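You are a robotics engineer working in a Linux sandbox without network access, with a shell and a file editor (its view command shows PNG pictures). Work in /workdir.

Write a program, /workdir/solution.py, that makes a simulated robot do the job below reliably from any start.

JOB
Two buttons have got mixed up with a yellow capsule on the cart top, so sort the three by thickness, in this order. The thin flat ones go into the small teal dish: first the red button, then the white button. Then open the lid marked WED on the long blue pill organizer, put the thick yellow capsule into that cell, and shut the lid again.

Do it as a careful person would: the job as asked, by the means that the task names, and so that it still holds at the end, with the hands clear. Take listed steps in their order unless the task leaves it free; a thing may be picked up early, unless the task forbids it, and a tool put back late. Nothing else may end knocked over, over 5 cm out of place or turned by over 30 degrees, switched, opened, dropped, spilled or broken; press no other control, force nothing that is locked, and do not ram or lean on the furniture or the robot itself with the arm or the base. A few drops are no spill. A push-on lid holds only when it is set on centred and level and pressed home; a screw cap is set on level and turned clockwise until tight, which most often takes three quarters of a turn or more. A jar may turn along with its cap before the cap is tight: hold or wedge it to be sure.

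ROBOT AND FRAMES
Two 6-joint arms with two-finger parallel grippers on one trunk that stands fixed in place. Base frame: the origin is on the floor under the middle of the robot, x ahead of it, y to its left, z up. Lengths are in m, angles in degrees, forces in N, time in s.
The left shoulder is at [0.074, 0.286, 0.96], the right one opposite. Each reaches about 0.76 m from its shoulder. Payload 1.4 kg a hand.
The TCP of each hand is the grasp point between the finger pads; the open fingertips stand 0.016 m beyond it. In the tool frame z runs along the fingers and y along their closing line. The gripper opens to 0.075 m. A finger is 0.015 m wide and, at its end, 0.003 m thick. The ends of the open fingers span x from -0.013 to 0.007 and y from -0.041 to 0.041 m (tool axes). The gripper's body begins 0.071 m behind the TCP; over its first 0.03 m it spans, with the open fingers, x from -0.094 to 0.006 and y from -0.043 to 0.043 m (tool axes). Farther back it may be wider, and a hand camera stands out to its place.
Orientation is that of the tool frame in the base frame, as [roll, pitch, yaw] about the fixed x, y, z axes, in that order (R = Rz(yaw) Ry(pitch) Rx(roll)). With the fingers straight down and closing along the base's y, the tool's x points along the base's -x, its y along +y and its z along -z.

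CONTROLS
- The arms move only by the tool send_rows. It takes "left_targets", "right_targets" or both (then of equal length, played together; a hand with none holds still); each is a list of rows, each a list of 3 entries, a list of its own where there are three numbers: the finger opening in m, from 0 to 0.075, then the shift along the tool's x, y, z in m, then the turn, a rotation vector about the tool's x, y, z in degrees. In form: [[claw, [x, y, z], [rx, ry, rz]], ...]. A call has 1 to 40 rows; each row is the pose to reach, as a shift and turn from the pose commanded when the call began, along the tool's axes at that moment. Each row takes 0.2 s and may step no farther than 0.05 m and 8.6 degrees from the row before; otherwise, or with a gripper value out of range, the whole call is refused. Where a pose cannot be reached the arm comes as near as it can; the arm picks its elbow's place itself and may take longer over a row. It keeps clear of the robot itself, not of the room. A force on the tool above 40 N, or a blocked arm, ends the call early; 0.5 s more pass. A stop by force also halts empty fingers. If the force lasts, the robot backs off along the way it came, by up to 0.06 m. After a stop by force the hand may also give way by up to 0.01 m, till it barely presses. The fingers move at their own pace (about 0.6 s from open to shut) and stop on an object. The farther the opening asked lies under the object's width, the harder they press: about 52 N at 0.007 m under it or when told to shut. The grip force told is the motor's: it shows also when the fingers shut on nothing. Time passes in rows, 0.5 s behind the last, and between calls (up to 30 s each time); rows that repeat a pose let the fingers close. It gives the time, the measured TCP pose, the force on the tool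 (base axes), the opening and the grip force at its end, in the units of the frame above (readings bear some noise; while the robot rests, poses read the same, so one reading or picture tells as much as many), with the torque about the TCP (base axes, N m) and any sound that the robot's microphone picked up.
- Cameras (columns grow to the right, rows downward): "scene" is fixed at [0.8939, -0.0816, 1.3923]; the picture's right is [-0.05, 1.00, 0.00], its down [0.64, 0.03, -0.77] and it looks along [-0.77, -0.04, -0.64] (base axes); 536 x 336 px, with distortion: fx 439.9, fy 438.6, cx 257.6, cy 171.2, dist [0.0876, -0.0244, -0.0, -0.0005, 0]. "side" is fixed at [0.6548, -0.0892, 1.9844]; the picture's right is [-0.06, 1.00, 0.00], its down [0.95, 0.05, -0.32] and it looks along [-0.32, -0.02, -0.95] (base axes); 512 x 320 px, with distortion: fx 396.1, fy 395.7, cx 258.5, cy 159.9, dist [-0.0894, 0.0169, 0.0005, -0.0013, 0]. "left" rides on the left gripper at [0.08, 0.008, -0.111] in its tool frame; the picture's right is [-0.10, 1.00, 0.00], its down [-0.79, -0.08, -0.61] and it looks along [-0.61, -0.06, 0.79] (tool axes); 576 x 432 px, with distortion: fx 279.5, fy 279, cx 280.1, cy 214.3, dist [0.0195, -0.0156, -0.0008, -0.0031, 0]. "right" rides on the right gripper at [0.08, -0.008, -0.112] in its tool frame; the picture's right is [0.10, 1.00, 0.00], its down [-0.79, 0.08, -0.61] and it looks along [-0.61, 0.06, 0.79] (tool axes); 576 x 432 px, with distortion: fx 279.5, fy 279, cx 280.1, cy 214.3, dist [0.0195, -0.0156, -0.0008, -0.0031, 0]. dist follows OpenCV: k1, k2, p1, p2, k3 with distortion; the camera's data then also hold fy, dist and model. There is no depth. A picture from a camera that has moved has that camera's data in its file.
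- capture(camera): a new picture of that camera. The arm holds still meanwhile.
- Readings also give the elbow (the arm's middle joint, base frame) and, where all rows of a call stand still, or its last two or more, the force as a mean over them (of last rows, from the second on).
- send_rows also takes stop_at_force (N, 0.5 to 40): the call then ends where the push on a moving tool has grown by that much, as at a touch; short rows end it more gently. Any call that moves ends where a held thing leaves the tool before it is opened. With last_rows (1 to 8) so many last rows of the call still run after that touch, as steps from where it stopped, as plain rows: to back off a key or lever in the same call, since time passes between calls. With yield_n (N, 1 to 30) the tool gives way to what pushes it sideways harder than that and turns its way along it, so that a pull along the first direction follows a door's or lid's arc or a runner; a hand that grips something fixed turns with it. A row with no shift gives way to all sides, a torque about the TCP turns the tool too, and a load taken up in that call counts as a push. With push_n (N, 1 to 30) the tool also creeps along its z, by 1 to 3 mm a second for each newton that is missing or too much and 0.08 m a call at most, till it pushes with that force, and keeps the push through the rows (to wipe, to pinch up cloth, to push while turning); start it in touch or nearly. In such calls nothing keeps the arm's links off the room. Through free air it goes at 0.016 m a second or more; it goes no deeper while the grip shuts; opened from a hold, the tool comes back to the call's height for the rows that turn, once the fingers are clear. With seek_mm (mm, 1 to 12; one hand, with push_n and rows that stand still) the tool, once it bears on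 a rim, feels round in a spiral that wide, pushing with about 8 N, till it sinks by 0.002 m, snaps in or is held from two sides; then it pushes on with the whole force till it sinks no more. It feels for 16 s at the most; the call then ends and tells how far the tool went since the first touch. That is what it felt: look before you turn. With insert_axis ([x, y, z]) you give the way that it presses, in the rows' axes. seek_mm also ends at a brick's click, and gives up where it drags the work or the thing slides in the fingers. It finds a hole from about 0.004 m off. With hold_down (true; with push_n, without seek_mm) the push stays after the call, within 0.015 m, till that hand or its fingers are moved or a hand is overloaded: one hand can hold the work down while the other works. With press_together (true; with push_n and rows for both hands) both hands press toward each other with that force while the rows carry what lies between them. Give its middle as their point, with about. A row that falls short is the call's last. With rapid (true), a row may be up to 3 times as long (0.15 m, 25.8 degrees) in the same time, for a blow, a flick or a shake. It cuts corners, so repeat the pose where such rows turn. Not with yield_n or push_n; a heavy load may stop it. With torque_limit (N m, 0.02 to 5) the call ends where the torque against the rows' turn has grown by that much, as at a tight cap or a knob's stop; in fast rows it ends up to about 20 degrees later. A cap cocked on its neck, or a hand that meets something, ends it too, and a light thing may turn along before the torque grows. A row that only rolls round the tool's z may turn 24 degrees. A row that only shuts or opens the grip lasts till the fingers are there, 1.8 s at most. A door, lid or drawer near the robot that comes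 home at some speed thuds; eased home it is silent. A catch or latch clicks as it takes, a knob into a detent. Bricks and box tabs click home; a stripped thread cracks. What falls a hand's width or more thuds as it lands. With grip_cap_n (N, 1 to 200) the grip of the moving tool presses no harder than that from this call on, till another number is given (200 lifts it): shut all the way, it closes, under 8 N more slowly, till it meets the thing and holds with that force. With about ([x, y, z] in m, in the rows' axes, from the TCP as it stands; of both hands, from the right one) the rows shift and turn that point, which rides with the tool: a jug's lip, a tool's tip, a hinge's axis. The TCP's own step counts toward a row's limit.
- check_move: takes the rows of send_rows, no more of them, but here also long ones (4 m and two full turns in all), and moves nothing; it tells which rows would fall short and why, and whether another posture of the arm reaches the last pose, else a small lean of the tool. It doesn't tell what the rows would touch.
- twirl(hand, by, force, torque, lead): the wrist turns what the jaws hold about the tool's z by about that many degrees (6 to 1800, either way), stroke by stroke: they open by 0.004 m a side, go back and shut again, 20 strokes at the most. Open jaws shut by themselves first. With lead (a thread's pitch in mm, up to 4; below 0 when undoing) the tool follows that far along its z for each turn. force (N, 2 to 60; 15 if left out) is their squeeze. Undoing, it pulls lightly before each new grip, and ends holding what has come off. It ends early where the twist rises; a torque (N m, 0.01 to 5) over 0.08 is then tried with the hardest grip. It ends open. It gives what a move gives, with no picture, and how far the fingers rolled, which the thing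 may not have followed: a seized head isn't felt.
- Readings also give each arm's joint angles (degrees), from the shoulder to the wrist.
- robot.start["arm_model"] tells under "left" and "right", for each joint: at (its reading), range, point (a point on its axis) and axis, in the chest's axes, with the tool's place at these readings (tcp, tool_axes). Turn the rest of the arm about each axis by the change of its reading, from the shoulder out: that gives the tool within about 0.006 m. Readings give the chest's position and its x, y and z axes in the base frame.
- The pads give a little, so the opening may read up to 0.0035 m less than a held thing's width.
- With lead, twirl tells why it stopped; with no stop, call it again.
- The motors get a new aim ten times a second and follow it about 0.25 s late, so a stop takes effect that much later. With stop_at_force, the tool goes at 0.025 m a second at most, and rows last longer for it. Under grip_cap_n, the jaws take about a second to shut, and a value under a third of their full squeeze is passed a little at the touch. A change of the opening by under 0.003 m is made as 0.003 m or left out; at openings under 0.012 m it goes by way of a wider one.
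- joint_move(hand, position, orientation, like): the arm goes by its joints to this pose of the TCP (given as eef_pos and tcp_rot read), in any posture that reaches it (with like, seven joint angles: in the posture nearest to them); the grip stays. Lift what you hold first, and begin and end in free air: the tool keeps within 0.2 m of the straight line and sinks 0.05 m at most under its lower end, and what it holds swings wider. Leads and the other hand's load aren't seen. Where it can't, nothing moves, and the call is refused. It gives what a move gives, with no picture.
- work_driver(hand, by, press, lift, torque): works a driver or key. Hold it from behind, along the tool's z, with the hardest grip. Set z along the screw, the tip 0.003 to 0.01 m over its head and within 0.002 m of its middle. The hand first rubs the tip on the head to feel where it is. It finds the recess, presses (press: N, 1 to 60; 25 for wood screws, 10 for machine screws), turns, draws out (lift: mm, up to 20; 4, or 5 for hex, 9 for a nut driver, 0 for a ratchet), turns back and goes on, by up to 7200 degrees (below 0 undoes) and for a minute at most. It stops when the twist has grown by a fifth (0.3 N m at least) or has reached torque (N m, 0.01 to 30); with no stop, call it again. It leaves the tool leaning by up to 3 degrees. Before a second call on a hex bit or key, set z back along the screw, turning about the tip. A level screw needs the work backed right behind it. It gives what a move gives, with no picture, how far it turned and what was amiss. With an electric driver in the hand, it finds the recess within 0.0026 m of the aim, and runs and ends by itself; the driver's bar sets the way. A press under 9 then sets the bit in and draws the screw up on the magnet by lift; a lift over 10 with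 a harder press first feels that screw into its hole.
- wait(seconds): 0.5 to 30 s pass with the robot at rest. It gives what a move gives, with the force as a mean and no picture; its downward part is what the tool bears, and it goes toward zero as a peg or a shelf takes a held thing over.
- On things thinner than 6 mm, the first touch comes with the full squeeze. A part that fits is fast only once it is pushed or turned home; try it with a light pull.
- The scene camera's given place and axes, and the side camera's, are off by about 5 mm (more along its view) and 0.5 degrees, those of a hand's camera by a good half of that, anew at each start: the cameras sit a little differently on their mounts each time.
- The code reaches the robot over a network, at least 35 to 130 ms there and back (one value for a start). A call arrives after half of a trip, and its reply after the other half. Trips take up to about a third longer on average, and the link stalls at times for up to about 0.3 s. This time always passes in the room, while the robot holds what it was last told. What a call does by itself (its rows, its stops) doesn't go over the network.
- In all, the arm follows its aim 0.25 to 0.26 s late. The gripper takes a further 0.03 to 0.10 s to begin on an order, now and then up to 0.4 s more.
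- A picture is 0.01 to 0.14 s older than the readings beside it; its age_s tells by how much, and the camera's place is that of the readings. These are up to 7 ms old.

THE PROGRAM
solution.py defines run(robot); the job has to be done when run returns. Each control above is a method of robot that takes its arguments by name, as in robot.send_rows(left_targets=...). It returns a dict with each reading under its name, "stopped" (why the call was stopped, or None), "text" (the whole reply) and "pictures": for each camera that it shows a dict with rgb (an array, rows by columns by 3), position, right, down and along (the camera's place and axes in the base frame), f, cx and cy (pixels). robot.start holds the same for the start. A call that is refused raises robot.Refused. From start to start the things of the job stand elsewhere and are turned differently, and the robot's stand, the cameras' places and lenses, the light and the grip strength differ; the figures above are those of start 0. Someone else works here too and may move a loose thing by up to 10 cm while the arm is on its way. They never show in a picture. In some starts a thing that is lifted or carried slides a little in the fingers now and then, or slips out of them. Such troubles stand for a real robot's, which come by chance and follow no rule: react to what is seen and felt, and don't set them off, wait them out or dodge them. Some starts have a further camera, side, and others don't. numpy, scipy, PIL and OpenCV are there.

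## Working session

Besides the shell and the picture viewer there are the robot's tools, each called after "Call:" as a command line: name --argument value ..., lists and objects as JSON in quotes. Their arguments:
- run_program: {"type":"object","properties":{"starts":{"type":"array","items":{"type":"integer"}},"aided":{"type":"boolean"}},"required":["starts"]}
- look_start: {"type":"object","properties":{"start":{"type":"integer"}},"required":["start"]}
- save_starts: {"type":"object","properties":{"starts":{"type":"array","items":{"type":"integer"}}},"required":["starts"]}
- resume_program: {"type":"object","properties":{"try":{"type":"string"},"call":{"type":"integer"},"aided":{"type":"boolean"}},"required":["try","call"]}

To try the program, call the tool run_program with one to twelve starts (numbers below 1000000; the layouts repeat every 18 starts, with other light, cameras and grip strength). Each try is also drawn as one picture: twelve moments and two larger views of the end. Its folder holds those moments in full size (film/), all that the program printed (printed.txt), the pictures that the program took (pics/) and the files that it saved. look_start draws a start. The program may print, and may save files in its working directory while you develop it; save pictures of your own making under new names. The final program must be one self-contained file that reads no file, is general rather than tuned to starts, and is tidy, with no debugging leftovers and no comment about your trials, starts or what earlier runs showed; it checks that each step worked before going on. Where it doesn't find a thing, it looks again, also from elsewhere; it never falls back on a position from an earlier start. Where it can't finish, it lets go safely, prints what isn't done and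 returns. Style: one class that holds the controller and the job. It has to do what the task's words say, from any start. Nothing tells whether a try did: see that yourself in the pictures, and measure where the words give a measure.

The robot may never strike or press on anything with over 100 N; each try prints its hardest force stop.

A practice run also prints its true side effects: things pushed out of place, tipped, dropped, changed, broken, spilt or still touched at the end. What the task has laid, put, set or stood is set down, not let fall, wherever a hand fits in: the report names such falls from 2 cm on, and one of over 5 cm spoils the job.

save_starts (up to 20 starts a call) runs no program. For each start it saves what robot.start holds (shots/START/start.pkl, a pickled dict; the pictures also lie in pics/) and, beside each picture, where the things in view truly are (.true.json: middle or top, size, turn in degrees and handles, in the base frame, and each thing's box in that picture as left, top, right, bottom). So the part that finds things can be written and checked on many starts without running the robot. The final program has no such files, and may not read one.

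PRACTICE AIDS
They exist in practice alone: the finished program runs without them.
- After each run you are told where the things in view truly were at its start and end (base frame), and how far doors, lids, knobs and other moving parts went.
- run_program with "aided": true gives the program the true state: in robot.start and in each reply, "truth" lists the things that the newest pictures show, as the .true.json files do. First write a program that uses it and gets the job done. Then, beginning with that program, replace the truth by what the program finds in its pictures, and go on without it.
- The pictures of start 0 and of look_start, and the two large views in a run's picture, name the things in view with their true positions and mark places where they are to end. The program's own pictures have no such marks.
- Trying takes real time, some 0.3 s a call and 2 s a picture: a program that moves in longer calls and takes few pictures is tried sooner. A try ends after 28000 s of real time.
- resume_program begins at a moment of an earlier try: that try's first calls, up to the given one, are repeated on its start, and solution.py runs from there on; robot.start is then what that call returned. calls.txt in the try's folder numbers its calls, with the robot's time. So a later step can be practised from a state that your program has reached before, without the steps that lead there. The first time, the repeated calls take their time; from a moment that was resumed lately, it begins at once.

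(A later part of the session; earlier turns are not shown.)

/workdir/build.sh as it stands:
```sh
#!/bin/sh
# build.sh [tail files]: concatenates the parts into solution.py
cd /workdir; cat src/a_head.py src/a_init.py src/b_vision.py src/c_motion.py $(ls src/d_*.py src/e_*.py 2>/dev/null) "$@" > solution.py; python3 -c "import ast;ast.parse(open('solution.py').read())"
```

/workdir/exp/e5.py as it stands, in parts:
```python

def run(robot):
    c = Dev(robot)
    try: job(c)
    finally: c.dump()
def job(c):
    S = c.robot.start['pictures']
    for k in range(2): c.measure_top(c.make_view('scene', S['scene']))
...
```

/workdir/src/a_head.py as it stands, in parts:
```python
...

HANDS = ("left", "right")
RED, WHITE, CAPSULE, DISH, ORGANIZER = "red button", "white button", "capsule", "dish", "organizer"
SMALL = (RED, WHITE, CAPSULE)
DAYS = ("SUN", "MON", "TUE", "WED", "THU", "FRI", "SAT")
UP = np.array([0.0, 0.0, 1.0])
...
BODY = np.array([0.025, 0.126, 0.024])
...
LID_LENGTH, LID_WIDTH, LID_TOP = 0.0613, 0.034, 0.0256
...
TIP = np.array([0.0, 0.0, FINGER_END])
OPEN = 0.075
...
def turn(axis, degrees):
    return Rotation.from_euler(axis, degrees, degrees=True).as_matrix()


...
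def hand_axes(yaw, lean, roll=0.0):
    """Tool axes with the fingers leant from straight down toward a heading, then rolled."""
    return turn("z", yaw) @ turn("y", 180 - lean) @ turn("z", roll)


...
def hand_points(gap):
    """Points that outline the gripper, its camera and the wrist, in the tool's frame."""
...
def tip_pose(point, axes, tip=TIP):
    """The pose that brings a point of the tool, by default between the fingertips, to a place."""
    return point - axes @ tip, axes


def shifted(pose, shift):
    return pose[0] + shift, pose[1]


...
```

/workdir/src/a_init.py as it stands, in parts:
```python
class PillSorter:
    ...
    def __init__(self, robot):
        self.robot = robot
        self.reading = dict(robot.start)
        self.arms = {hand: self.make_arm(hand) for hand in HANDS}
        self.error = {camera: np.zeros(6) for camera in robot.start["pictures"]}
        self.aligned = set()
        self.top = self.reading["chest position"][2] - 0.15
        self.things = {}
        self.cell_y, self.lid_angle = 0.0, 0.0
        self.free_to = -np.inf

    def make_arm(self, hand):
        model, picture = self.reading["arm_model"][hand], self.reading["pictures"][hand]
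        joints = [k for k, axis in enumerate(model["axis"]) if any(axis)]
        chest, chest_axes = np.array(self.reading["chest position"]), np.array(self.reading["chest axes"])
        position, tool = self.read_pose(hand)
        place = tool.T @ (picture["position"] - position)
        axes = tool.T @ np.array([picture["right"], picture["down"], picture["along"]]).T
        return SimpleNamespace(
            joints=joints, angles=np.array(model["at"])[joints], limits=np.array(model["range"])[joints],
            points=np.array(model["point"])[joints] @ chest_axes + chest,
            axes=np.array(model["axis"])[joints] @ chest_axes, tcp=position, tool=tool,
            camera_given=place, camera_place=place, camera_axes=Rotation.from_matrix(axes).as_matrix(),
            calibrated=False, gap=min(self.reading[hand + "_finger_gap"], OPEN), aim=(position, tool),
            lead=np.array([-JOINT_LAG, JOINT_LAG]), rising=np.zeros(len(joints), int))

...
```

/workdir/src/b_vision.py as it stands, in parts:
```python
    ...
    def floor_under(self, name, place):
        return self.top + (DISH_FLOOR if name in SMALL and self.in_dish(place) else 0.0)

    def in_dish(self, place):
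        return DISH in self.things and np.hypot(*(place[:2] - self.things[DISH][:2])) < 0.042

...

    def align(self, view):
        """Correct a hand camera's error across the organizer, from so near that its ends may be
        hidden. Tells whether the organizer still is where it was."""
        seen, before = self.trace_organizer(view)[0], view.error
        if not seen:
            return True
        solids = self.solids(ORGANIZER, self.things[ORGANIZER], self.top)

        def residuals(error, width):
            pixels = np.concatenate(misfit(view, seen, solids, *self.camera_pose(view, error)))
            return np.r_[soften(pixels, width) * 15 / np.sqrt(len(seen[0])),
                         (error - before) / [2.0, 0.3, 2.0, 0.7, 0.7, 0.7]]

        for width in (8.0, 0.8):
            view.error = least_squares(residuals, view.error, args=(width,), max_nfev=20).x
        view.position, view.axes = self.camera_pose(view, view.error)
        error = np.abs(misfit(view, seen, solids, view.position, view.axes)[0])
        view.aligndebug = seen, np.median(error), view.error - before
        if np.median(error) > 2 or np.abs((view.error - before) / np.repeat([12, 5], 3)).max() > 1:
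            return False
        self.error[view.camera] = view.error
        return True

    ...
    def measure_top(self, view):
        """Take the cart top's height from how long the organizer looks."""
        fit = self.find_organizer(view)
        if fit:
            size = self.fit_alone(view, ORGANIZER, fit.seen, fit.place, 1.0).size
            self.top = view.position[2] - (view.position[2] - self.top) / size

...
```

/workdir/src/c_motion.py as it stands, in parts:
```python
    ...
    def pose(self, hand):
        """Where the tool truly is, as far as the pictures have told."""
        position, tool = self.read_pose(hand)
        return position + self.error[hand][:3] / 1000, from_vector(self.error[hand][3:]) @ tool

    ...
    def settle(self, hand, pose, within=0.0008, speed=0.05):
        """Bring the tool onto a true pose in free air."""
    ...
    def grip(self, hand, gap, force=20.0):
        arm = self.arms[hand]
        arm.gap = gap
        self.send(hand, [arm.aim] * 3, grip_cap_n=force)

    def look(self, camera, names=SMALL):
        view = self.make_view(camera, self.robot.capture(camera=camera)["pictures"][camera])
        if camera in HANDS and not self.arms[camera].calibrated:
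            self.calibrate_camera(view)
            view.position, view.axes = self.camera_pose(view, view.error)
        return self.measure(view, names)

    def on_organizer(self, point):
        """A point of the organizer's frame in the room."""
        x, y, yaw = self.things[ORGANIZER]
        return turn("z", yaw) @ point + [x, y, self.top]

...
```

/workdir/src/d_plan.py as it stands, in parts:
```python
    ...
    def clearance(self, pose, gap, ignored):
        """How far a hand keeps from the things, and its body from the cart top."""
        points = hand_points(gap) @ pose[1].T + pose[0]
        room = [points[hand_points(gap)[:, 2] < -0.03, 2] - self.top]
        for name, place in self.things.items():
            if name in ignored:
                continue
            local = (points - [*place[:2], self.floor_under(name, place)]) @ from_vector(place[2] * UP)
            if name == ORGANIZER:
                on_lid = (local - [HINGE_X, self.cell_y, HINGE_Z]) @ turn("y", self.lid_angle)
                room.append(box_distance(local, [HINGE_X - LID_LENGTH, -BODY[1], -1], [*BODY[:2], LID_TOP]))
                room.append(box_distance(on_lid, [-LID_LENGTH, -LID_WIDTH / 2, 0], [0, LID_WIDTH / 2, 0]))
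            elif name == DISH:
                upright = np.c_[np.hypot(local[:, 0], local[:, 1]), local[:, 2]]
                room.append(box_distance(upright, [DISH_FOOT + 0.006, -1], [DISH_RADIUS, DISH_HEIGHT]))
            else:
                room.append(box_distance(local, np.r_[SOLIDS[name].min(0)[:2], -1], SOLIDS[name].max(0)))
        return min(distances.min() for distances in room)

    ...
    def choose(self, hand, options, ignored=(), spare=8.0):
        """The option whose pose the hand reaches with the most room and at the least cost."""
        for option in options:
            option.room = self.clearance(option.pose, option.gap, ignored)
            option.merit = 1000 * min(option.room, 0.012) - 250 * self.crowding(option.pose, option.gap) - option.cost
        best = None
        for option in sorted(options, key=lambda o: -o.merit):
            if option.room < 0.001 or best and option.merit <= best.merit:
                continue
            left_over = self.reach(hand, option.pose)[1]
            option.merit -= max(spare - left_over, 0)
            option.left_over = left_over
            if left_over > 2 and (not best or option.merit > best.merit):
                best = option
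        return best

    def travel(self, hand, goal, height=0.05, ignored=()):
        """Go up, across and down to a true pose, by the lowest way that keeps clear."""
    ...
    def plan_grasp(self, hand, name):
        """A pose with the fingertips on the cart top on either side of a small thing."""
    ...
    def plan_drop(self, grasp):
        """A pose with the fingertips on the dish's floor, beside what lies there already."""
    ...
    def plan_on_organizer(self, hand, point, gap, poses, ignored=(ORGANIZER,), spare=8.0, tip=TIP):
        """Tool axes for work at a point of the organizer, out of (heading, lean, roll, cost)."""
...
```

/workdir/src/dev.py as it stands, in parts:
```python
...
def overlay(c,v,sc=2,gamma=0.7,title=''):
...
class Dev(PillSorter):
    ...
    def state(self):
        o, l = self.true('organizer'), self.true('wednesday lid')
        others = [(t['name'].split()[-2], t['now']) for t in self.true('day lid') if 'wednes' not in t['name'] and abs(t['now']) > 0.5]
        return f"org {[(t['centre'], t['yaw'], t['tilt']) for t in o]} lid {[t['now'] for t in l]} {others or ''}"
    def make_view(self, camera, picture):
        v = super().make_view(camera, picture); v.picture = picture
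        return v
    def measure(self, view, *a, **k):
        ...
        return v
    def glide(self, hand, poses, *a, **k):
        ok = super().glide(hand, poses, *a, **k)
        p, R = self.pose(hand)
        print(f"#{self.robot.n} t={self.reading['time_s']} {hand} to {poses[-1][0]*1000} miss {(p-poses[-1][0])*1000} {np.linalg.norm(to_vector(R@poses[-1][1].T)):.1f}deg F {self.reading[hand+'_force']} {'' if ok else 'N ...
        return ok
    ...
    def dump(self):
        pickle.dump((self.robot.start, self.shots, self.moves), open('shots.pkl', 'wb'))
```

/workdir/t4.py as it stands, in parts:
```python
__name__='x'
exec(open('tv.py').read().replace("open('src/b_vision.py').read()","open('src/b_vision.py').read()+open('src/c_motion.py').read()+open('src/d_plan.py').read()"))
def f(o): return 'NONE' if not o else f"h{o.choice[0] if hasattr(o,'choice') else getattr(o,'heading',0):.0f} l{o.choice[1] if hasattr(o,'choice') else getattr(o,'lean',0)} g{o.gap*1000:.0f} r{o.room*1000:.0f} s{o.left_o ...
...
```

```bash
cd /workdir && python3 - <<'E'
s=open('src/d_plan.py').read()
s=s.replace("if option.room < 0.001 or best","if option.room < -0.002 or best")
s=s.replace('''        points = hand_points(gap) @ pose[1].T + pose[0]
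        outside = np.c_[self.things[ORGANIZER][0] - 0.1''','''        if ORGANIZER not in self.things:
            return 0.0
        points = hand_points(gap) @ pose[1].T + pose[0]
        outside = np.c_[self.things[ORGANIZER][0] - 0.1''')
open('src/d_plan.py','w').write(s)
s=open('src/a_head.py').read()
s=s.replace('HANDS = ("left", "right")\n','HANDS = ("left", "right")\nSIDE = {"left": 1, "right": -1}\n')
open('src/a_head.py','w').write(s)
s=open('src/a_init.py').read()
s=s.replace("        self.free_to = -np.inf\n","        self.free_to = -np.inf\n        self.hand = None\n")
s=s.replace("calibrated=False, gap","calibrated=False, parked=False, gap")
open('src/a_init.py','w').write(s)
s=open('src/c_motion.py').read()
s=s.replace('''    def on_organizer(self, point):''','''    def glance(self, hand):
        return self.align(self.make_view(hand, self.robot.capture(camera=hand)["pictures"][hand]))

    def tip(self, hand, tip=TIP):
        position, tool = self.pose(hand)
        return position + tool @ tip

    def on_organizer(self, point):''')
open('src/c_motion.py','w').write(s)
s=open('src/dev.py').read()
s=s.replace('''    def glide(self, hand, poses, *a, **k):''','''    def align(self, view):
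        import copy
        before = copy.deepcopy({k: v for k, v in self.__dict__.items() if k not in ('robot', 'shots', 'reading', 'moves')})
        before['reading'] = {k: v for k, v in self.reading.items() if k not in ('pictures', 'truth')}
        ok = super().align(view); n = self.robot.n
        self.shots.append((n, view.camera, view.picture, before, self.robot.truth, 'align'))
        d = getattr(view, 'aligndebug', None)
        print(f'#{n} glance {view.camera} {ok} err {self.error[view.camera]}', d and (len(d[0][0]), round(d[1], 2), d[2]))
        if d: view.found = {ORGANIZER: SimpleNamespace(seen=d[0])}
        cv2.imwrite(f'o{n:03d}_{view.camera}.jpg', overlay(self, view, title=f'{n} {view.camera}'))
        return ok
    def choose(self, hand, options, *a, **k):
        b = super().choose(hand, options, *a, **k)
        print('   plan', hand, b and {k: (round(float(v), 3) if np.isscalar(v) and not isinstance(v, str) else v) for k, v in vars(b).items() if k not in ('pose', 'hand', 'cost')})
        return b
    def bear(self, hand, force):
        ok = super().bear(hand, force)
        print(f"#{self.robot.n} bear {hand} {force} F {self.reading[hand+'_force']} tip {(self.tip(hand)-self.on_organizer(np.zeros(3)))*1000}", self.state())
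        return ok
    def glide(self, hand, poses, *a, **k):''')
s=s.replace('''print(f"#{self.robot.n} t={self.reading['time_s']} {hand} to {poses[-1][0]*1000} miss''','''print(f"#{self.robot.n} t={self.reading['time_s']} {hand} tip to {(poses[-1][0]+poses[-1][1]@TIP-self.top*UP)*1000} miss''')
s=s.replace("def run(robot):\n    c = Dev(robot)\n    try: job(c)\n    finally: c.dump()\n","def run(robot):\n    c = Dev(robot)\n    try: job(c)\n    finally:\n        c.dump(); print('KEYS', [k for k in c.robot.keys if not k.startswith(('left','right','chest'))], 'calls', c.robot.n, 'cpu', round(time.process_time()))\n")
open('src/dev.py','w').write(s)
E
cat > src/e_job.py <<'E'

    # ---- Looking about ----

    def park(self, hand):
        if not self.arms[hand].parked:
            side = SIDE[hand]
            self.travel(hand, tip_pose(np.array([0.26, side * 0.28, self.top + 0.15]), hand_axes(-side * 15, 14)), 0.12)
            self.arms[hand].parked = True

    def use(self, hand):
        """Let one hand work, with the other out of its way and its own camera calibrated."""
        self.park(HANDS[hand == "left"])
        self.hand, self.arms[hand].parked = hand, False
        for ahead in (0.01, 0.03, -0.09):
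            if not self.arms[hand].calibrated and ORGANIZER in self.things:
                if hand not in self.aligned:
                    self.look_down(self.on_organizer([-0.05, 0, 0]))
                self.grip(hand, OPEN)
                self.look_down(self.on_organizer([ahead, -0.06 * (hand == "right"), 0]), 0.07, 25)

    def look_down(self, spot, height=0.12, lean=10):
        """Look at the cart top from over a spot, as nearly as the working hand may go there."""
        hand = self.hand
        y = min(spot[1], 0.11 if hand == "right" else max(self.free_to - 0.12, 0.0))
        point = np.array([max(spot[0] - 0.02, 0.33), max(y, -0.11) if hand == "left" else y, self.top + height])
        view = self.choose(hand, [
            SimpleNamespace(gap=self.arms[hand].gap, pose=tip_pose(point, hand_axes(heading, lean + more)),
                            cost=0.3 * more + 0.1 * abs(heading))
            for heading, more in product((0, -20 * SIDE[hand]), range(0, 41, 5))], spare=5)
        if view:
            self.travel(hand, view.pose, 0.07)
        return self.look(hand)

    def search(self, name):
        """Look for a thing where it last was, then all over the cart top."""
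        middle = self.things.get(ORGANIZER, [0.47, 0.0])[:2]
        spots = [self.things[name]] if name in self.things else []
        spots += [np.add(middle, step) for step in
                  ((-0.06, -0.1), (-0.06, 0.07), (0.05, -0.12), (-0.09, -0.22), (0.06, 0.04), (-0.12, -0.02))]
        if not any(name in self.look_down(spot).found for spot in spots):
            raise RuntimeError(f"the {name} is nowhere to be seen")

    def survey(self):
        pictures = self.robot.start["pictures"]
        for _ in range(2):
            self.measure_top(self.make_view("scene", pictures["scene"]))
        self.measure(self.make_view("scene", pictures["scene"]), ())
        self.use("right")
        for name in (ORGANIZER, DISH):
            if name not in self.things:
                self.search(name)

    # ---- Picking and placing ----

    def holds(self, name):
        low, high = (0.004, 0.022) if name == CAPSULE else (0.015, 0.029)
        return low < self.reading[self.hand + "_finger_gap"] < high and self.reading[self.hand + "_grasp_force"] > 3

    def touch_down(self, pose):
        """Lower the fingertips till they bear lightly on what lies under this pose."""
        depth = 0.003
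        for _ in range(3):
            self.glide(self.hand, [shifted(pose, -depth * UP)], 0.03, touching=True)
            short = self.pose(self.hand)[0][2] - pose[0][2] - 0.005 * abs(pose[1][2, 0])
            if short < 0.001:
                return
            depth += short

    def pick_up(self, name):
        """One attempt to take a small thing. Gives the grasp if the thing is held."""
        self.search(name)
        grasps = [grasp for hand in HANDS if (grasp := self.plan_grasp(hand, name))]
        if not grasps:
            raise RuntimeError(f"the {name} can't be reached")
        planned = self.things[name].copy()
        grasp = max(grasps, key=lambda g: g.merit + 3 * (g.hand == self.hand)
                    - 150 * max(-SIDE[g.hand] * planned[1] - 0.12, 0))
        hand = grasp.hand
        self.use(hand)

        def over(height):
            place = self.things[name]
            return tip_pose(np.r_[place[:2], self.floor_under(name, place) + height], grasp.pose[1])

        self.grip(hand, grasp.gap)
        self.travel(hand, over(0.045))
        for height in (0.02, 0.01):
            found = self.look(hand, SMALL if height > 0.01 else [name]).found
            turned = abs((self.things[name][2] - planned[2] + 90) % 180 - 90) * (name == CAPSULE)
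            if name not in found or np.hypot(*(self.things[name] - planned)[:2]) > 0.012 or turned > 20:
                return None
            self.settle(hand, over(height), 0.003 if height > 0.01 else 0.001)
        self.touch_down(over(0.0))
        self.look(hand, [name]); print('   AT TOUCH', (self.tip(hand) - over(0)[0] - over(0)[1] @ TIP) * 1000)
        self.grip(hand, 0.0, 10.0 if name == CAPSULE else 25.0)
        if self.holds(name):
            self.glide(hand, [over(0.036)], 0.05)
        if self.holds(name):
            del self.things[name]
            return grasp
        self.release(grasp.gap)
        return None

    def release(self, gap):
        self.grip(self.hand, gap)
        self.glide(self.hand, [shifted(self.pose(self.hand), 0.04 * UP)], 0.05)

    def carry(self, name, goal, via):
        """Take the held thing low over the cart top to a pose, by way of a point of the organizer's frame."""
        if via is not None:
            self.travel(self.hand, tip_pose(self.on_organizer(via), self.pose(self.hand)[1]), 0.034)
        return self.holds(name) and self.travel(self.hand, goal, 0.034) and self.holds(name)

    def put_in_dish(self, name, grasp):
        """Set the held button down in the dish, going round the organizer's end."""
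        hand = grasp.hand
        x, y, _ = (self.tip(hand) - self.on_organizer(np.zeros(3))) @ turn("z", self.things[ORGANIZER][2])
        via = [x, -BODY[1] - 0.025, 0.036] if y > -BODY[1] else None
        for _ in range(4):
            drop, planned = self.plan_drop(grasp), self.things[DISH].copy()
            if not drop:
                raise RuntimeError("the dish can't be reached")
            if not self.carry(name, shifted(drop.pose, 0.03 * UP), via):
                return
            found, via = self.look(hand, [other for other in (RED, WHITE) if other != name]).found, None
            if DISH not in found:
                self.look("scene", ())
            elif np.hypot(*(self.things[DISH] - planned)[:2]) < 0.01:
                break
        else:
            raise RuntimeError("the dish is nowhere to be seen")
        drop = self.plan_drop(grasp) or drop
        self.settle(hand, shifted(drop.pose, 0.01 * UP), 0.002)
        self.touch_down(drop.pose)
        self.things[name] = np.r_[self.tip(hand)[:2], 0.0]
        self.release(drop.gap)

    def sort_button(self, name):
        for _ in range(6):
            grasp = self.pick_up(name)
            if grasp:
                self.put_in_dish(name, grasp)
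                self.search(name)
                if self.in_dish(self.things[name]):
                    return
        raise RuntimeError(f"the {name} couldn't be moved")

    # ---- The lid ----

    def hold_organizer(self):
        """Set the right hand's shut fingers on the next lid, near the organizer's front wall."""
        hold = self.plan_on_organizer("right", [-0.018, self.cell_y - 0.042, LID_TOP], 0.0, [
            (heading, lean, 0, 0.1 * abs(heading - 85) + 0.3 * abs(lean - 38))
            for heading, lean in product(range(65, 96, 5), (30, 34, 38))], spare=12)
        if not hold:
            raise RuntimeError("the organizer can't be held")
        self.arms["right"].parked = False
        self.grip("right", 0.0)
        self.travel("right", shifted(hold.pose, 0.03 * UP), 0.07)
        if not self.glance("right"):
            return False
        self.settle("right", shifted(hold.pose, 0.012 * UP), 0.002)
        self.glide("right", [hold.pose], 0.02, touching=True)
        return self.bear("right", -8 * UP) and self.bear("right", -14 * UP)

    def undo_catch(self):
        """Hook a finger of the left hand under the lid's lip and lift till the catch gives."""
        gap = 0.05
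        finger = TIP + [0, gap / 2, 0]
        hook = self.plan_on_organizer("left", [-0.028, self.cell_y - 0.004, 0.018], gap, [
            (heading, lean, -90, 0.15 * abs(heading + 5) + 0.4 * abs(lean - 68))
            for heading, lean in product(range(-30, 6, 5), range(54, 71, 2))], spare=10, tip=finger)
        if not hook:
            raise RuntimeError("the lid can't be reached")

        def at(x, z, y=-0.004):
            return tip_pose(self.on_organizer([x, self.cell_y + y, z]), hook.pose[1], finger)

        self.grip("left", gap, 200.0)
        self.travel("left", at(-0.1, 0.055, 0.015), 0.08)
        self.look("left", ())
        if not self.hold_organizer():
            return False
        self.look("scene", ())
        self.settle("left", at(-0.05, 0.024), 0.003)
        if not self.glance("left"):
            return False
        self.settle("left", at(-0.044, 0.018))
        self.glide("left", [at(-0.028, 0.0145)], 0.02, touching=True)
        self.glance("left"); print('   AT HOOK', (self.tip("left", finger) - self.on_organizer(np.zeros(3))) * 1000)
        way, held = turn("z", self.things[ORGANIZER][2]) @ [0.2, 0, 1], 14.0
        for force in np.arange(2.0, 27.0, 1.5):
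            if 1.5 * force + 4 > held and held < 36:
                held = min(held + 5, 36.0)
                self.bear("right", -held * UP)
            self.bear("left", force * way)
            if self.tip("left", finger)[2] > self.top + BODY[2] + 0.008 + 0.0004 * force:
                print('   RELEASE at', force)
                return True
        return False
E
cat > exp/e6.py <<'E'
def job(c):
    c.survey()
    c.sort_button(RED)
    c.sort_button(WHITE)
    c.use('left')
    c.search(ORGANIZER)
    print(c.undo_catch(), c.state())
    c.look('left',()); c.look('scene',())
    c.robot.wait(seconds=2); print(c.state())
    c.glide('left',[shifted(c.pose('left'),np.array([-0.05,0,0.01]))],0.05); print(c.state())
    c.bear('right',-5*UP)
    c.glide('right',[shifted(c.pose('right'),np.array([0,-0.02,0.05]))],0.05); print(c.state())
    c.park('right')
    c.look_down(c.on_organizer([-0.05,0,0])); c.look('scene',()); print(c.state())
E
./build.sh src/dev.py exp/e6.py
```

```text
(no output)
```

Call:
run_program --starts '[1]' --aided true

```text
start 1: the program crashed; ended at 0 s after 0 calls; force stops 0; side effects: none; picture: runs/010_start1/film.png
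truly, at the start (base frame, m): coat button middle [0.393, 0.035, 0.802], turned 26.0 degrees; pill dish middle [0.548, -0.111, 0.81], turned 45.0 degrees; coat button middle [0.356, -0.113, 0.802], turned -94.0 degrees; morning pill organizer wednesday lid middle [0.465, 0.106, 0.826], turned to -0.0 degrees (shut 0.0, open 110.0); fish oil capsule middle [0.385, 0.109, 0.805], turned -159.0 degrees; morning pill organizer wednesday cell top [0.47, 0.106, 0.804], turned -90.0 degrees; microwave power dial middle [0.383, 0.37, 1.04], turned to 180.0 degrees (shut 0.0, open 180.0); microwave timer middle [0.383, 0.37, 0.93], turned to 0.0 degrees (shut 0.0, open 200.0); morning pill organizer monday lid middle [0.465, 0.177, 0.826], turned to -0.0 degrees (shut 0.0, open 110.0); morning pill organizer sunday lid middle [0.465, 0.213, 0.826], turned to -0.0 degrees (shut 0.0, open 110.0); morning pill organizer tuesday lid middle [0.465, 0.142, 0.826], turned to -0.0 degrees (shut 0.0, open 110.0); morning pill organizer thursday lid middle [0.465, 0.07, 0.826], turned to -0.0 degrees (shut 0.0, open 110.0); morning pill organizer middle [0.47, 0.106, 0.812], turned -90.0 degrees; morning pill organizer saturday lid middle [0.465, -0.001, 0.826], turned to -0.0 degrees (shut 0.0, open 110.0); morning pill organizer friday lid middle [0.465, 0.034, 0.826], turned to -0.0 degrees (shut 0.0, open 110.0); cart leaf bracket middle [0.339, 0.384, 0.733], turned to 0.0 degrees (shut 0.0, open 90.0)
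truly, at the end (base frame, m): coat button middle [0.393, 0.035, 0.802], turned 26.0 degrees; pill dish middle [0.548, -0.111, 0.81], turned 45.0 degrees; coat button middle [0.356, -0.113, 0.802], turned -94.0 degrees; morning pill organizer wednesday lid middle [0.465, 0.106, 0.826], turned to -0.0 degrees (shut 0.0, open 110.0); fish oil capsule middle [0.385, 0.109, 0.805], turned -159.0 degrees; morning pill organizer wednesday cell top [0.47, 0.106, 0.804], turned -90.0 degrees; microwave power dial middle [0.383, 0.37, 1.04], turned to 180.0 degrees (shut 0.0, open 180.0); microwave timer middle [0.383, 0.37, 0.93], turned to 0.0 degrees (shut 0.0, open 200.0); morning pill organizer monday lid middle [0.465, 0.177, 0.826], turned to -0.0 degrees (shut 0.0, open 110.0); morning pill organizer sunday lid middle [0.465, 0.213, 0.826], turned to -0.0 degrees (shut 0.0, open 110.0); morning pill organizer tuesday lid middle [0.465, 0.142, 0.826], turned to -0.0 degrees (shut 0.0, open 110.0); morning pill organizer thursday lid middle [0.465, 0.07, 0.826], turned to -0.0 degrees (shut 0.0, open 110.0); morning pill organizer middle [0.47, 0.106, 0.812], turned -90.0 degrees; morning pill organizer saturday lid middle [0.465, -0.001, 0.826], turned to -0.0 degrees (shut 0.0, open 110.0); morning pill organizer friday lid middle [0.465, 0.034, 0.826], turned to -0.0 degrees (shut 0.0, open 110.0); cart leaf bracket middle [0.339, 0.384, 0.733], turned to 0.0 degrees (shut 0.0, open 90.0)
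truly, parts that move: morning pill organizer wednesday lid turns from 0 (shut) to 110 (open) degrees: -0 at the start, -0 to -0 on the way, -0 at the end; microwave power dial turns from 0 (shut) to 180 (open) degrees: 180 at the start, 180 to 180 on the way, 180 at the end; microwave timer turns from 0 (shut) to 200 (open) degrees: 0 at the start, 0 to 0 on the way, 0 at the end; morning pill organizer monday lid turns from 0 (shut) to 110 (open) degrees: -0 at the start, -0 to -0 on the way, -0 at the end; morning pill organizer sunday lid turns from 0 (shut) to 110 (open) degrees: -0 at the start, -0 to -0 on the way, -0 at the end; morning pill organizer tuesday lid turns from 0 (shut) to 110 (open) degrees: -0 at the start, -0 to -0 on the way, -0 at the end; morning pill organizer thursday lid turns from 0 (shut) to 110 (open) degrees: -0 at the start, -0 to -0 on the way, -0 at the end; morning pill organizer saturday lid turns from 0 (shut) to 110 (open) degrees: -0 at the start, -0 to -0 on the way, -0 at the end
Traceback (most recent call last):
KeyError: 'run'
```

```bash
cd /workdir && cat >> src/dev.py <<'E'
def run(robot):
    c = Dev(robot)
    try: job(c)
    finally:
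        c.dump(); print('KEYS', [k for k in c.robot.keys if not k.startswith(('left','right','chest'))], 'calls', c.robot.n, 'cpu', round(time.process_time()))
E
./build.sh src/dev.py exp/e6.py
```

```text
(no output)
```

Call:
run_program --starts '[1]' --aided true

```text
start 1: the program crashed; ended at 152 s after 75 calls; force stops 0; side effects: none; picture: runs/011_start1/film.png
truly, at the start (base frame, m): coat button middle [0.393, 0.035, 0.802], turned 26.0 degrees; pill dish middle [0.548, -0.111, 0.81], turned 45.0 degrees; coat button middle [0.356, -0.113, 0.802], turned -94.0 degrees; morning pill organizer wednesday lid middle [0.465, 0.106, 0.826], turned to -0.0 degrees (shut 0.0, open 110.0); fish oil capsule middle [0.385, 0.109, 0.805], turned -159.0 degrees; morning pill organizer wednesday cell top [0.47, 0.106, 0.804], turned -90.0 degrees; microwave power dial middle [0.383, 0.37, 1.04], turned to 180.0 degrees (shut 0.0, open 180.0); microwave timer middle [0.383, 0.37, 0.93], turned to 0.0 degrees (shut 0.0, open 200.0); morning pill organizer monday lid middle [0.465, 0.177, 0.826], turned to -0.0 degrees (shut 0.0, open 110.0); morning pill organizer sunday lid middle [0.465, 0.213, 0.826], turned to -0.0 degrees (shut 0.0, open 110.0); morning pill organizer tuesday lid middle [0.465, 0.142, 0.826], turned to -0.0 degrees (shut 0.0, open 110.0); morning pill organizer thursday lid middle [0.465, 0.07, 0.826], turned to -0.0 degrees (shut 0.0, open 110.0); morning pill organizer middle [0.47, 0.106, 0.812], turned -90.0 degrees; morning pill organizer saturday lid middle [0.465, -0.001, 0.826], turned to -0.0 degrees (shut 0.0, open 110.0); morning pill organizer friday lid middle [0.465, 0.034, 0.826], turned to -0.0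 degrees (shut 0.0, open 110.0); cart leaf bracket middle [0.339, 0.384, 0.733], turned to 0.0 degrees (shut 0.0, open 90.0)
truly, at the end (base frame, m): coat button middle [0.53, -0.111, 0.807], turned 22.0 degrees; pill dish middle [0.545, -0.112, 0.81], turned 40.0 degrees; coat button middle [0.356, -0.113, 0.802], turned -94.0 degrees; morning pill organizer wednesday lid middle [0.465, 0.106, 0.826], turned to -0.0 degrees (shut 0.0, open 110.0); fish oil capsule middle [0.385, 0.109, 0.805], turned -159.0 degrees; morning pill organizer wednesday cell top [0.47, 0.106, 0.804], turned -90.0 degrees; morning pill organizer saturday lid middle [0.465, -0.001, 0.826], turned to -0.0 degrees (shut 0.0, open 110.0); microwave timer middle [0.383, 0.37, 0.93], turned to 0.0 degrees (shut 0.0, open 200.0); microwave power dial middle [0.383, 0.37, 1.04], turned to 180.0 degrees (shut 0.0, open 180.0); morning pill organizer friday lid middle [0.465, 0.034, 0.826], turned to -0.0 degrees (shut 0.0, open 110.0); morning pill organizer thursday lid middle [0.465, 0.07, 0.826], turned to -0.0 degrees (shut 0.0, open 110.0); morning pill organizer middle [0.47, 0.106, 0.812], turned -90.0 degrees; morning pill organizer sunday lid middle [0.465, 0.213, 0.826], turned to -0.0 degrees (shut 0.0, open 110.0); cart leaf bracket middle [0.339, 0.384, 0.733], turned to 0.0 degrees (shut 0.0, open 90.0); morning pill organizer monday lid middle [0.465, 0.177, 0.826], turned to -0.0 degrees (shut 0.0, open 110.0); morning pill organizer tuesday lid middle [0.465, 0.142, 0.826], turned to -0.0 degrees (shut 0.0, open 110.0)
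truly, parts that move: morning pill organizer wednesday lid turns from 0 (shut) to 110 (open) degrees: -0 at the start, -0 to -0 on the way, -0 at the end; microwave power dial turns from 0 (shut) to 180 (open) degrees: 180 at the start, 180 to 180 on the way, 180 at the end; microwave timer turns from 0 (shut) to 200 (open) degrees: 0 at the start, 0 to 0 on the way, 0 at the end; morning pill organizer monday lid turns from 0 (shut) to 110 (open) degrees: -0 at the start, -0 to -0 on the way, -0 at the end; morning pill organizer sunday lid turns from 0 (shut) to 110 (open) degrees: -0 at the start, -0 to -0 on the way, -0 at the end; morning pill organizer tuesday lid turns from 0 (shut) to 110 (open) degrees: -0 at the start, -0 to -0 on the way, -0 at the end; morning pill organizer thursday lid turns from 0 (shut) to 110 (open) degrees: -0 at the start, -0 to -0 on the way, -0 at the end; morning pill organizer saturday lid turns from 0 (shut) to 110 (open) degrees: -0 at the start, -0 to -0 on the way, -0 at the end
0.9 -2.5 -0.7] org[ 5.8 14.4]
   plan right {'gap': 0.046, 'room': 0.117, 'merit': 12.0, 'left_over': 26.453}
#62 t=128.9 right tip to [ 346.4 -109.2  120. ] miss [ 2.1 -2.5 -0.2] 0.8deg F [1.5, -0.1, -2.0] 
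#63 look right err [ 6.9 10.  -0.6  0.7 -2.6 -0.7] org[4.8 6.5] dis[ 1.5 -0.9] red[ 5.1 -0.7] whi[ 4.7 -2.7] cap[ 0.2 -1.1]
   plan left {'gap': 0.046, 'heading': 0.0, 'lean': 12.0, 'room': 0.048, 'merit': 12.0, 'left_over': 25.191}
   plan right {'gap': 0.046, 'heading': 0.0, 'lean': 12.0, 'room': 0.048, 'merit': 12.0, 'left_over': 53.241}
#64 right grip (0.046,) -> 0.0458 0.0
#65 t=135.4 right tip to [ 365.5 -109.3   45. ] miss [-0.9  2.7  0.4] 0.4deg F [-0.8, 0.2, 1.6] 
#66 look right err [ 5.3 10.1 -0.1  0.7 -2.5 -0.6] org[5.6 8.7] dis[ 1.  -4.5] whi[ 4.7 -5.6]
#67 t=137.9 right tip to [ 366.3 -109.9   20. ] miss [-0.1  0.3  0.2] 0.2deg F [-1.1, 0.9, 1.7] 
#68 look right err [ 5.   7.8 -0.9  0.8 -2.7 -0.8] org[ 5.9 12.3]
   plan right {'gap': 0.046, 'room': 0.117, 'merit': 12.0, 'left_over': 26.245}
#69 t=142.9 right tip to [ 346.3 -109.9  120. ] miss [ 0.5 -2.3  0.3] 0.2deg F [0.3, 0.3, -1.7] 
#70 look right err [ 6.7  9.6 -0.5  0.7 -2.5 -0.7] org[4.9 6.4] dis[ 1.4 -1. ] red[ 5.1 -1.1] whi[ 4.8 -2.9] cap[ 0.4 -1.5]
   plan left {'gap': 0.046, 'heading': 0.0, 'lean': 12.0, 'room': 0.048, 'merit': 12.0, 'left_over': 25.071}
   plan right {'gap': 0.046, 'heading': 0.0, 'lean': 12.0, 'room': 0.048, 'merit': 12.0, 'left_over': 53.28}
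#71 right grip (0.046,) -> 0.0458 0.1
#72 t=149.6 right tip to [ 365.7 -109.6   45. ] miss [-1.3  2.5  0.4] 0.6deg F [0.0, 0.5, 1.7] 
#73 look right err [ 5.3 10.4  0.6  0.8 -2.4 -0.5] org[5.5 6.1] dis[ 0.6 -1.4] whi[ 4.9 -2.7]
#74 t=152.0 right tip to [ 366.5 -109.5   20. ] miss [-0.6 -0.5  0.3] 0.2deg F [-0.8, 0.0, 1.3] 
#75 look right err [ 5.   8.1 -0.3  0.9 -2.5 -0.6] org[ 5.9 13. ]
KEYS ['taken', 'time_s', 'stopped', 'truth', 'pictures', 'text'] calls 75 cpu 22
Traceback (most recent call last):
  File "solution.py", line 1134, in run
    try: job(c)
         ~~~^^^
  File "solution.py", line 1140, in job
    c.sort_button(WHITE)
    ~~~~~~~~~~~~~^^^^^^^
  File "solution.py", line 969, in sort_button
    raise RuntimeError(f"the {name} couldn't be moved")
RuntimeError: the white button couldn't be moved
```

```bash
cd /workdir; head -75 runs/011_start1/printed.txt | cut -c1-170
```

```text
#0 look scene err [ 0.  -0.  -0.6  0.1 -0.  -0. ] org[6.2 6. ] dis[ 1.2 -2.7]
#1 t=4.5 left tip to [260. 280. 150.] miss [ 0.3 -0.9 -0.7] 0.6deg F [-1.0, -0.6, -0.2] 
   plan right {'gap': 0.075, 'room': 0.1, 'merit': 6.044, 'left_over': 3.544}
#2 t=8.6 right tip to [406.2 110.  120. ] miss [-0.7 -0.6  1.1] 0.5deg F [-0.1, 0.7, 1.5] 
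#3 look right err [-0.1 14.9 -2.9  1.7 -2.4 -1.2] org[6.2 4.1] dis[ 1.3 -0.5] red[ 0.2 -0.6] cap[-0.3  0.1] tips [-5.4 -2.3  7.8] True
#4 right grip (0.075,) -> 0.0749 0.0
   plan right {'gap': 0.075, 'room': 0.042, 'merit': 12.0, 'left_over': 26.231}
#5 t=14.6 right tip to [466.7  50.2  70. ] miss [-1.1 -0.3 -2. ] 0.3deg F [5.6, 5.0, 0.1] 
#6 look right err [ 0.1 13.3 -3.3  1.3 -2.7 -1.1] org[6.3 4.9] dis[ 1.  -0.5]
   plan right {'gap': 0.075, 'room': 0.11, 'merit': 12.0, 'left_over': 6.138}
#7 t=19.3 right tip to [379.4  38.5 120. ] miss [1.7 2.7 2.9] 0.8deg F [1.9, 1.9, -0.7] 
#8 look right err [ 2.3 12.4 -3.7  0.9 -2.4 -1.2] org[5.1 4.5] dis[1.2 0.2] red[ 1.5 -0.5] whi[ 2.7 -4.8] cap[0.4 0.4]
   plan left {'gap': 0.046, 'heading': 0.0, 'lean': 12.0, 'room': 0.016, 'merit': 12.0, 'left_over': 46.19}
   plan right {'gap': 0.046, 'heading': 0.0, 'lean': 12.0, 'room': 0.016, 'merit': 12.0, 'left_over': 33.092}
#9 right grip (0.046,) -> 0.0461 0.1
#10 t=26.9 right tip to [399.6  38.9  45. ] miss [-1.7  0.9 -3.7] 0.8deg F [-1.5, -1.4, 1.1] 
#11 look right err [ 0.8 12.5 -4.7  1.3 -2.8 -1. ] org[5.9 4.4] dis[0.3 0.7] red[ 0.8 -0.6] cap[0.2 0.1]
#12 t=29.4 right tip to [399.8  38.8  20. ] miss [ 0.4 -0.8  0.2] 0.4deg F [-0.2, 1.1, 1.7] 
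#13 look right err [ 1.  12.4 -5.7  1.3 -3.1 -1. ] org[5.8 3.9] dis[0.3 1.8] red[ 1.1 -0.1]
#14 t=31.2 right tip to [399.9  38.8  10. ] miss [-0.1 -0.7  0. ] 0.2deg F [-1.1, -0.7, 1.5] 
#15 t=33.0 right tip to [399.9  38.8  -3. ] miss [1.1 0.8 4.8] 0.3deg F [1.6, 2.0, 3.6] 
#16 look right err [ 1.2 12.2 -5.5  1.2 -3.1 -1.1] org[5.6 4.1]
   AT TOUCH [1.3 0.6 2.1]
#17 right grip (0.0, 25.0) -> 0.0237 22.5
#18 t=37.5 right tip to [399.9  38.8  36. ] miss [-0.2 -1.4 -0.8] 0.6deg F [0.4, 0.2, -2.3] 
   plan right {'gap': 0.034, 'offset': array([-0.,  0.,  0.]), 'room': 0.008, 'merit': 7.876, 'left_over': 18.635}
#19 t=41.6 right tip to [400.1 -41.4  36. ] miss [1.2 1.9 2.4] 0.4deg F [5.0, 3.6, 0.7] 
#20 t=45.7 right tip to [ 539.1 -105.3   36. ] miss [ -3.9  -2.1 -15.7] 2.1deg F [9.8, 4.0, -1.1] 
#21 look right err [ 3.4 10.   9.1  4.2 -4.2 -1.1] org[-2.1  7.1]
#22 look scene err [-2.2  1.9 -3.4  0.1  0.1 -0. ] org[3.3 6.8] dis[ 1.5 -1.8]
   plan right {'gap': 0.034, 'offset': array([-0.,  0.,  0.]), 'room': 0.008, 'merit': 7.876, 'left_over': 15.897}
#23 t=50.6 right tip to [ 537.8 -106.    36. ] miss [ 1.5 -1.7  4. ] 0.8deg F [2.1, 1.0, -0.8] 
#24 look right err [-1.4  7.2 -0.4  2.3 -3.6 -0.5] org[ 7.4 14.1] dis[ 3.1 -8.5]
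   plan right {'gap': 0.034, 'offset': array([-0.,  0.,  0.]), 'room': 0.008, 'merit': 7.876, 'left_over': 8.166}
#25 t=52.8 right tip to [ 543.5 -105.4   16. ] miss [-2.6  1.7  8.4] 1.8deg F [-9.1, -3.6, -1.7] 
#26 t=54.2 right tip to [ 543.5 -105.4   16. ] miss [-5.8 -1.  -2. ] 0.4deg F [4.0, 1.5, 0.9] 
#27 t=55.6 right tip to [ 543.5 -105.4   16. ] miss [-4.6 -1.3 -1.8] 0.3deg F [-0.1, -0.2, -0.1] 
#28 t=57.0 right tip to [ 543.5 -105.4   16. ] miss [-2.1 -0.3 -1.1] 0.6deg F [-1.7, -0.5, 0.6] 
#29 t=58.8 right tip to [ 543.5 -105.4    3. ] miss [-2.7 -0.6  8.8] 0.5deg F [-4.7, -1.7, 7.6] 
#30 t=60.6 right tip to [ 543.5 -105.4   -1.8] miss [-1.   0.5 11.9] 0.8deg F [-1.7, -0.4, 7.8] 
#31 t=62.4 right tip to [ 543.5 -105.4   -4.9] miss [ 5.1  2.6 15.7] 2.1deg F [-1.5, -0.9, 8.6] 
#32 right grip (0.034,) -> 0.0336 0.1
#33 t=66.1 right tip to [ 549.6 -103.5   50.9] miss [-26.6 -11.5  -9.9] 4.9deg F [1.2, 0.3, -0.6] 
   plan right {'gap': 0.034, 'room': 0.098, 'merit': 9.0, 'left_over': 11.169}
#34 t=70.6 right tip to [ 529.1 -102.5  120. ] miss [-3.4 -1.   0.7] 0.6deg F [-6.8, -4.2, -3.9] 
#35 look right err [ 3.7  9.7  3.   1.8 -2.4 -0.4] org[ 6.5 11.6] dis[ 3.6 -4.8] red[ 3.3 -3.8]
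   plan right {'gap': 0.034, 'room': 0.117, 'merit': 12.0, 'left_over': 26.979}
#36 t=75.4 right tip to [ 343.8 -113.4  120. ] miss [2.2 0.7 2.3] 1.1deg F [3.7, 2.0, 0.6] 
#37 look right err [ 6.5 10.6  0.5  0.7 -2.5 -0.7] org[4.6 7. ] dis[ 2.  -0.8] red[ 5.4 -0.7] whi[ 4.7 -2.8] cap[ 0.8 -1.5]
   plan left {'gap': 0.046, 'heading': 0.0, 'lean': 12.0, 'room': 0.048, 'merit': 12.0, 'left_over': 25.376}
   plan right {'gap': 0.046, 'heading': 0.0, 'lean': 12.0, 'room': 0.048, 'merit': 12.0, 'left_over': 53.616}
#38 right grip (0.046,) -> 0.0458 0.0
#39 t=81.8 right tip to [ 365.4 -108.7   45. ] miss [ -8.6  -2.4 -19.4] 4.1deg F [-0.4, -0.1, 1.9] 
#40 look right err [ 5.4 10.6 -0.6  0.9 -2.3 -0.3] org[5.8 7.1]
   plan right {'gap': 0.046, 'room': 0.118, 'merit': 12.0, 'left_over': 26.801}
#41 t=87.0 right tip to [ 345.4 -108.7  120. ] miss [16.9  6.8 13.9] 3.9deg F [0.2, 0.1, -1.4] 
#42 look right err [ 6.8 10.7 -0.3  0.8 -2.5 -0.7] org[4.7 6.9] dis[ 1.8 -0.6] red[ 5.3 -0.7] whi[ 4.9 -2.6] cap[ 0.5 -1.1]
   plan left {'gap': 0.046, 'heading': 0.0, 'lean': 12.0, 'room': 0.048, 'merit': 12.0, 'left_over': 25.32}
   plan right {'gap': 0.046, 'heading': 0.0, 'lean': 12.0, 'room': 0.048, 'merit': 12.0, 'left_over': 53.339}
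#43 right grip (0.046,) -> 0.0458 0.1
#44 t=93.4 right tip to [ 365.6 -108.8   45. ] miss [-2.   3.   0.3] 0.8deg F [-0.4, 0.7, 1.9] 
#45 look right err [ 5.3 10.4 -0.2  0.8 -2.5 -0.5] org[ 5.4 10.7] dis[ 1.3 -6. ] whi[ 4.7 -7.2]
#46 t=95.8 right tip to [ 366.1 -109.5   20. ] miss [-0.5 -0.1 -0.6] 0.2deg F [-0.1, 0.2, 1.4] 
#47 look right err [ 4.9  8.1 -1.2  0.9 -2.7 -0.8] org[ 5.8 14.8]
   plan right {'gap': 0.046, 'room': 0.117, 'merit': 12.0, 'left_over': 26.14}
#48 t=100.8 right tip to [ 346.1 -109.5  120. ] miss [ 1.5 -2.1  0.6] 0.8deg F [0.1, -0.2, -1.6] 
#49 look right err [ 6.8 10.1 -0.8  0.7 -2.6 -0.7] org[4.8 6.5] dis[ 1.6 -1. ] red[ 5.2 -0.8] whi[ 4.6 -2.7] cap[ 0.4 -1.4]
   plan left {'gap': 0.046, 'heading': 0.0, 'lean': 12.0, 'room': 0.048, 'merit': 12.0, 'left_over': 25.229}
   plan right {'gap': 0.046, 'heading': 0.0, 'lean': 12.0, 'room': 0.048, 'merit': 12.0, 'left_over': 53.156}
#50 right grip (0.046,) -> 0.0458 0.0
#51 t=107.2 right tip to [ 365.4 -109.2   45. ] miss [-1.1  1.6  0.6] 0.5deg F [0.1, -0.5, 1.9] 
#52 look right err [ 5.  10.1  0.1  0.7 -2.5 -0.6] org[5.6 8.7] dis[ 1.  -4.3] whi[ 4.6 -5.7]
#53 t=109.8 right tip to [ 366.3 -110.    20. ] miss [-0.5 -0.3 -0.2] 0.3deg F [-0.3, 0.3, 2.5] 
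#54 look right err [ 4.8 10.1 -0.   0.9 -2.5 -0.5] org[5.9 8.7]
   plan right {'gap': 0.046, 'room': 0.117, 'merit': 12.0, 'left_over': 26.75}
```

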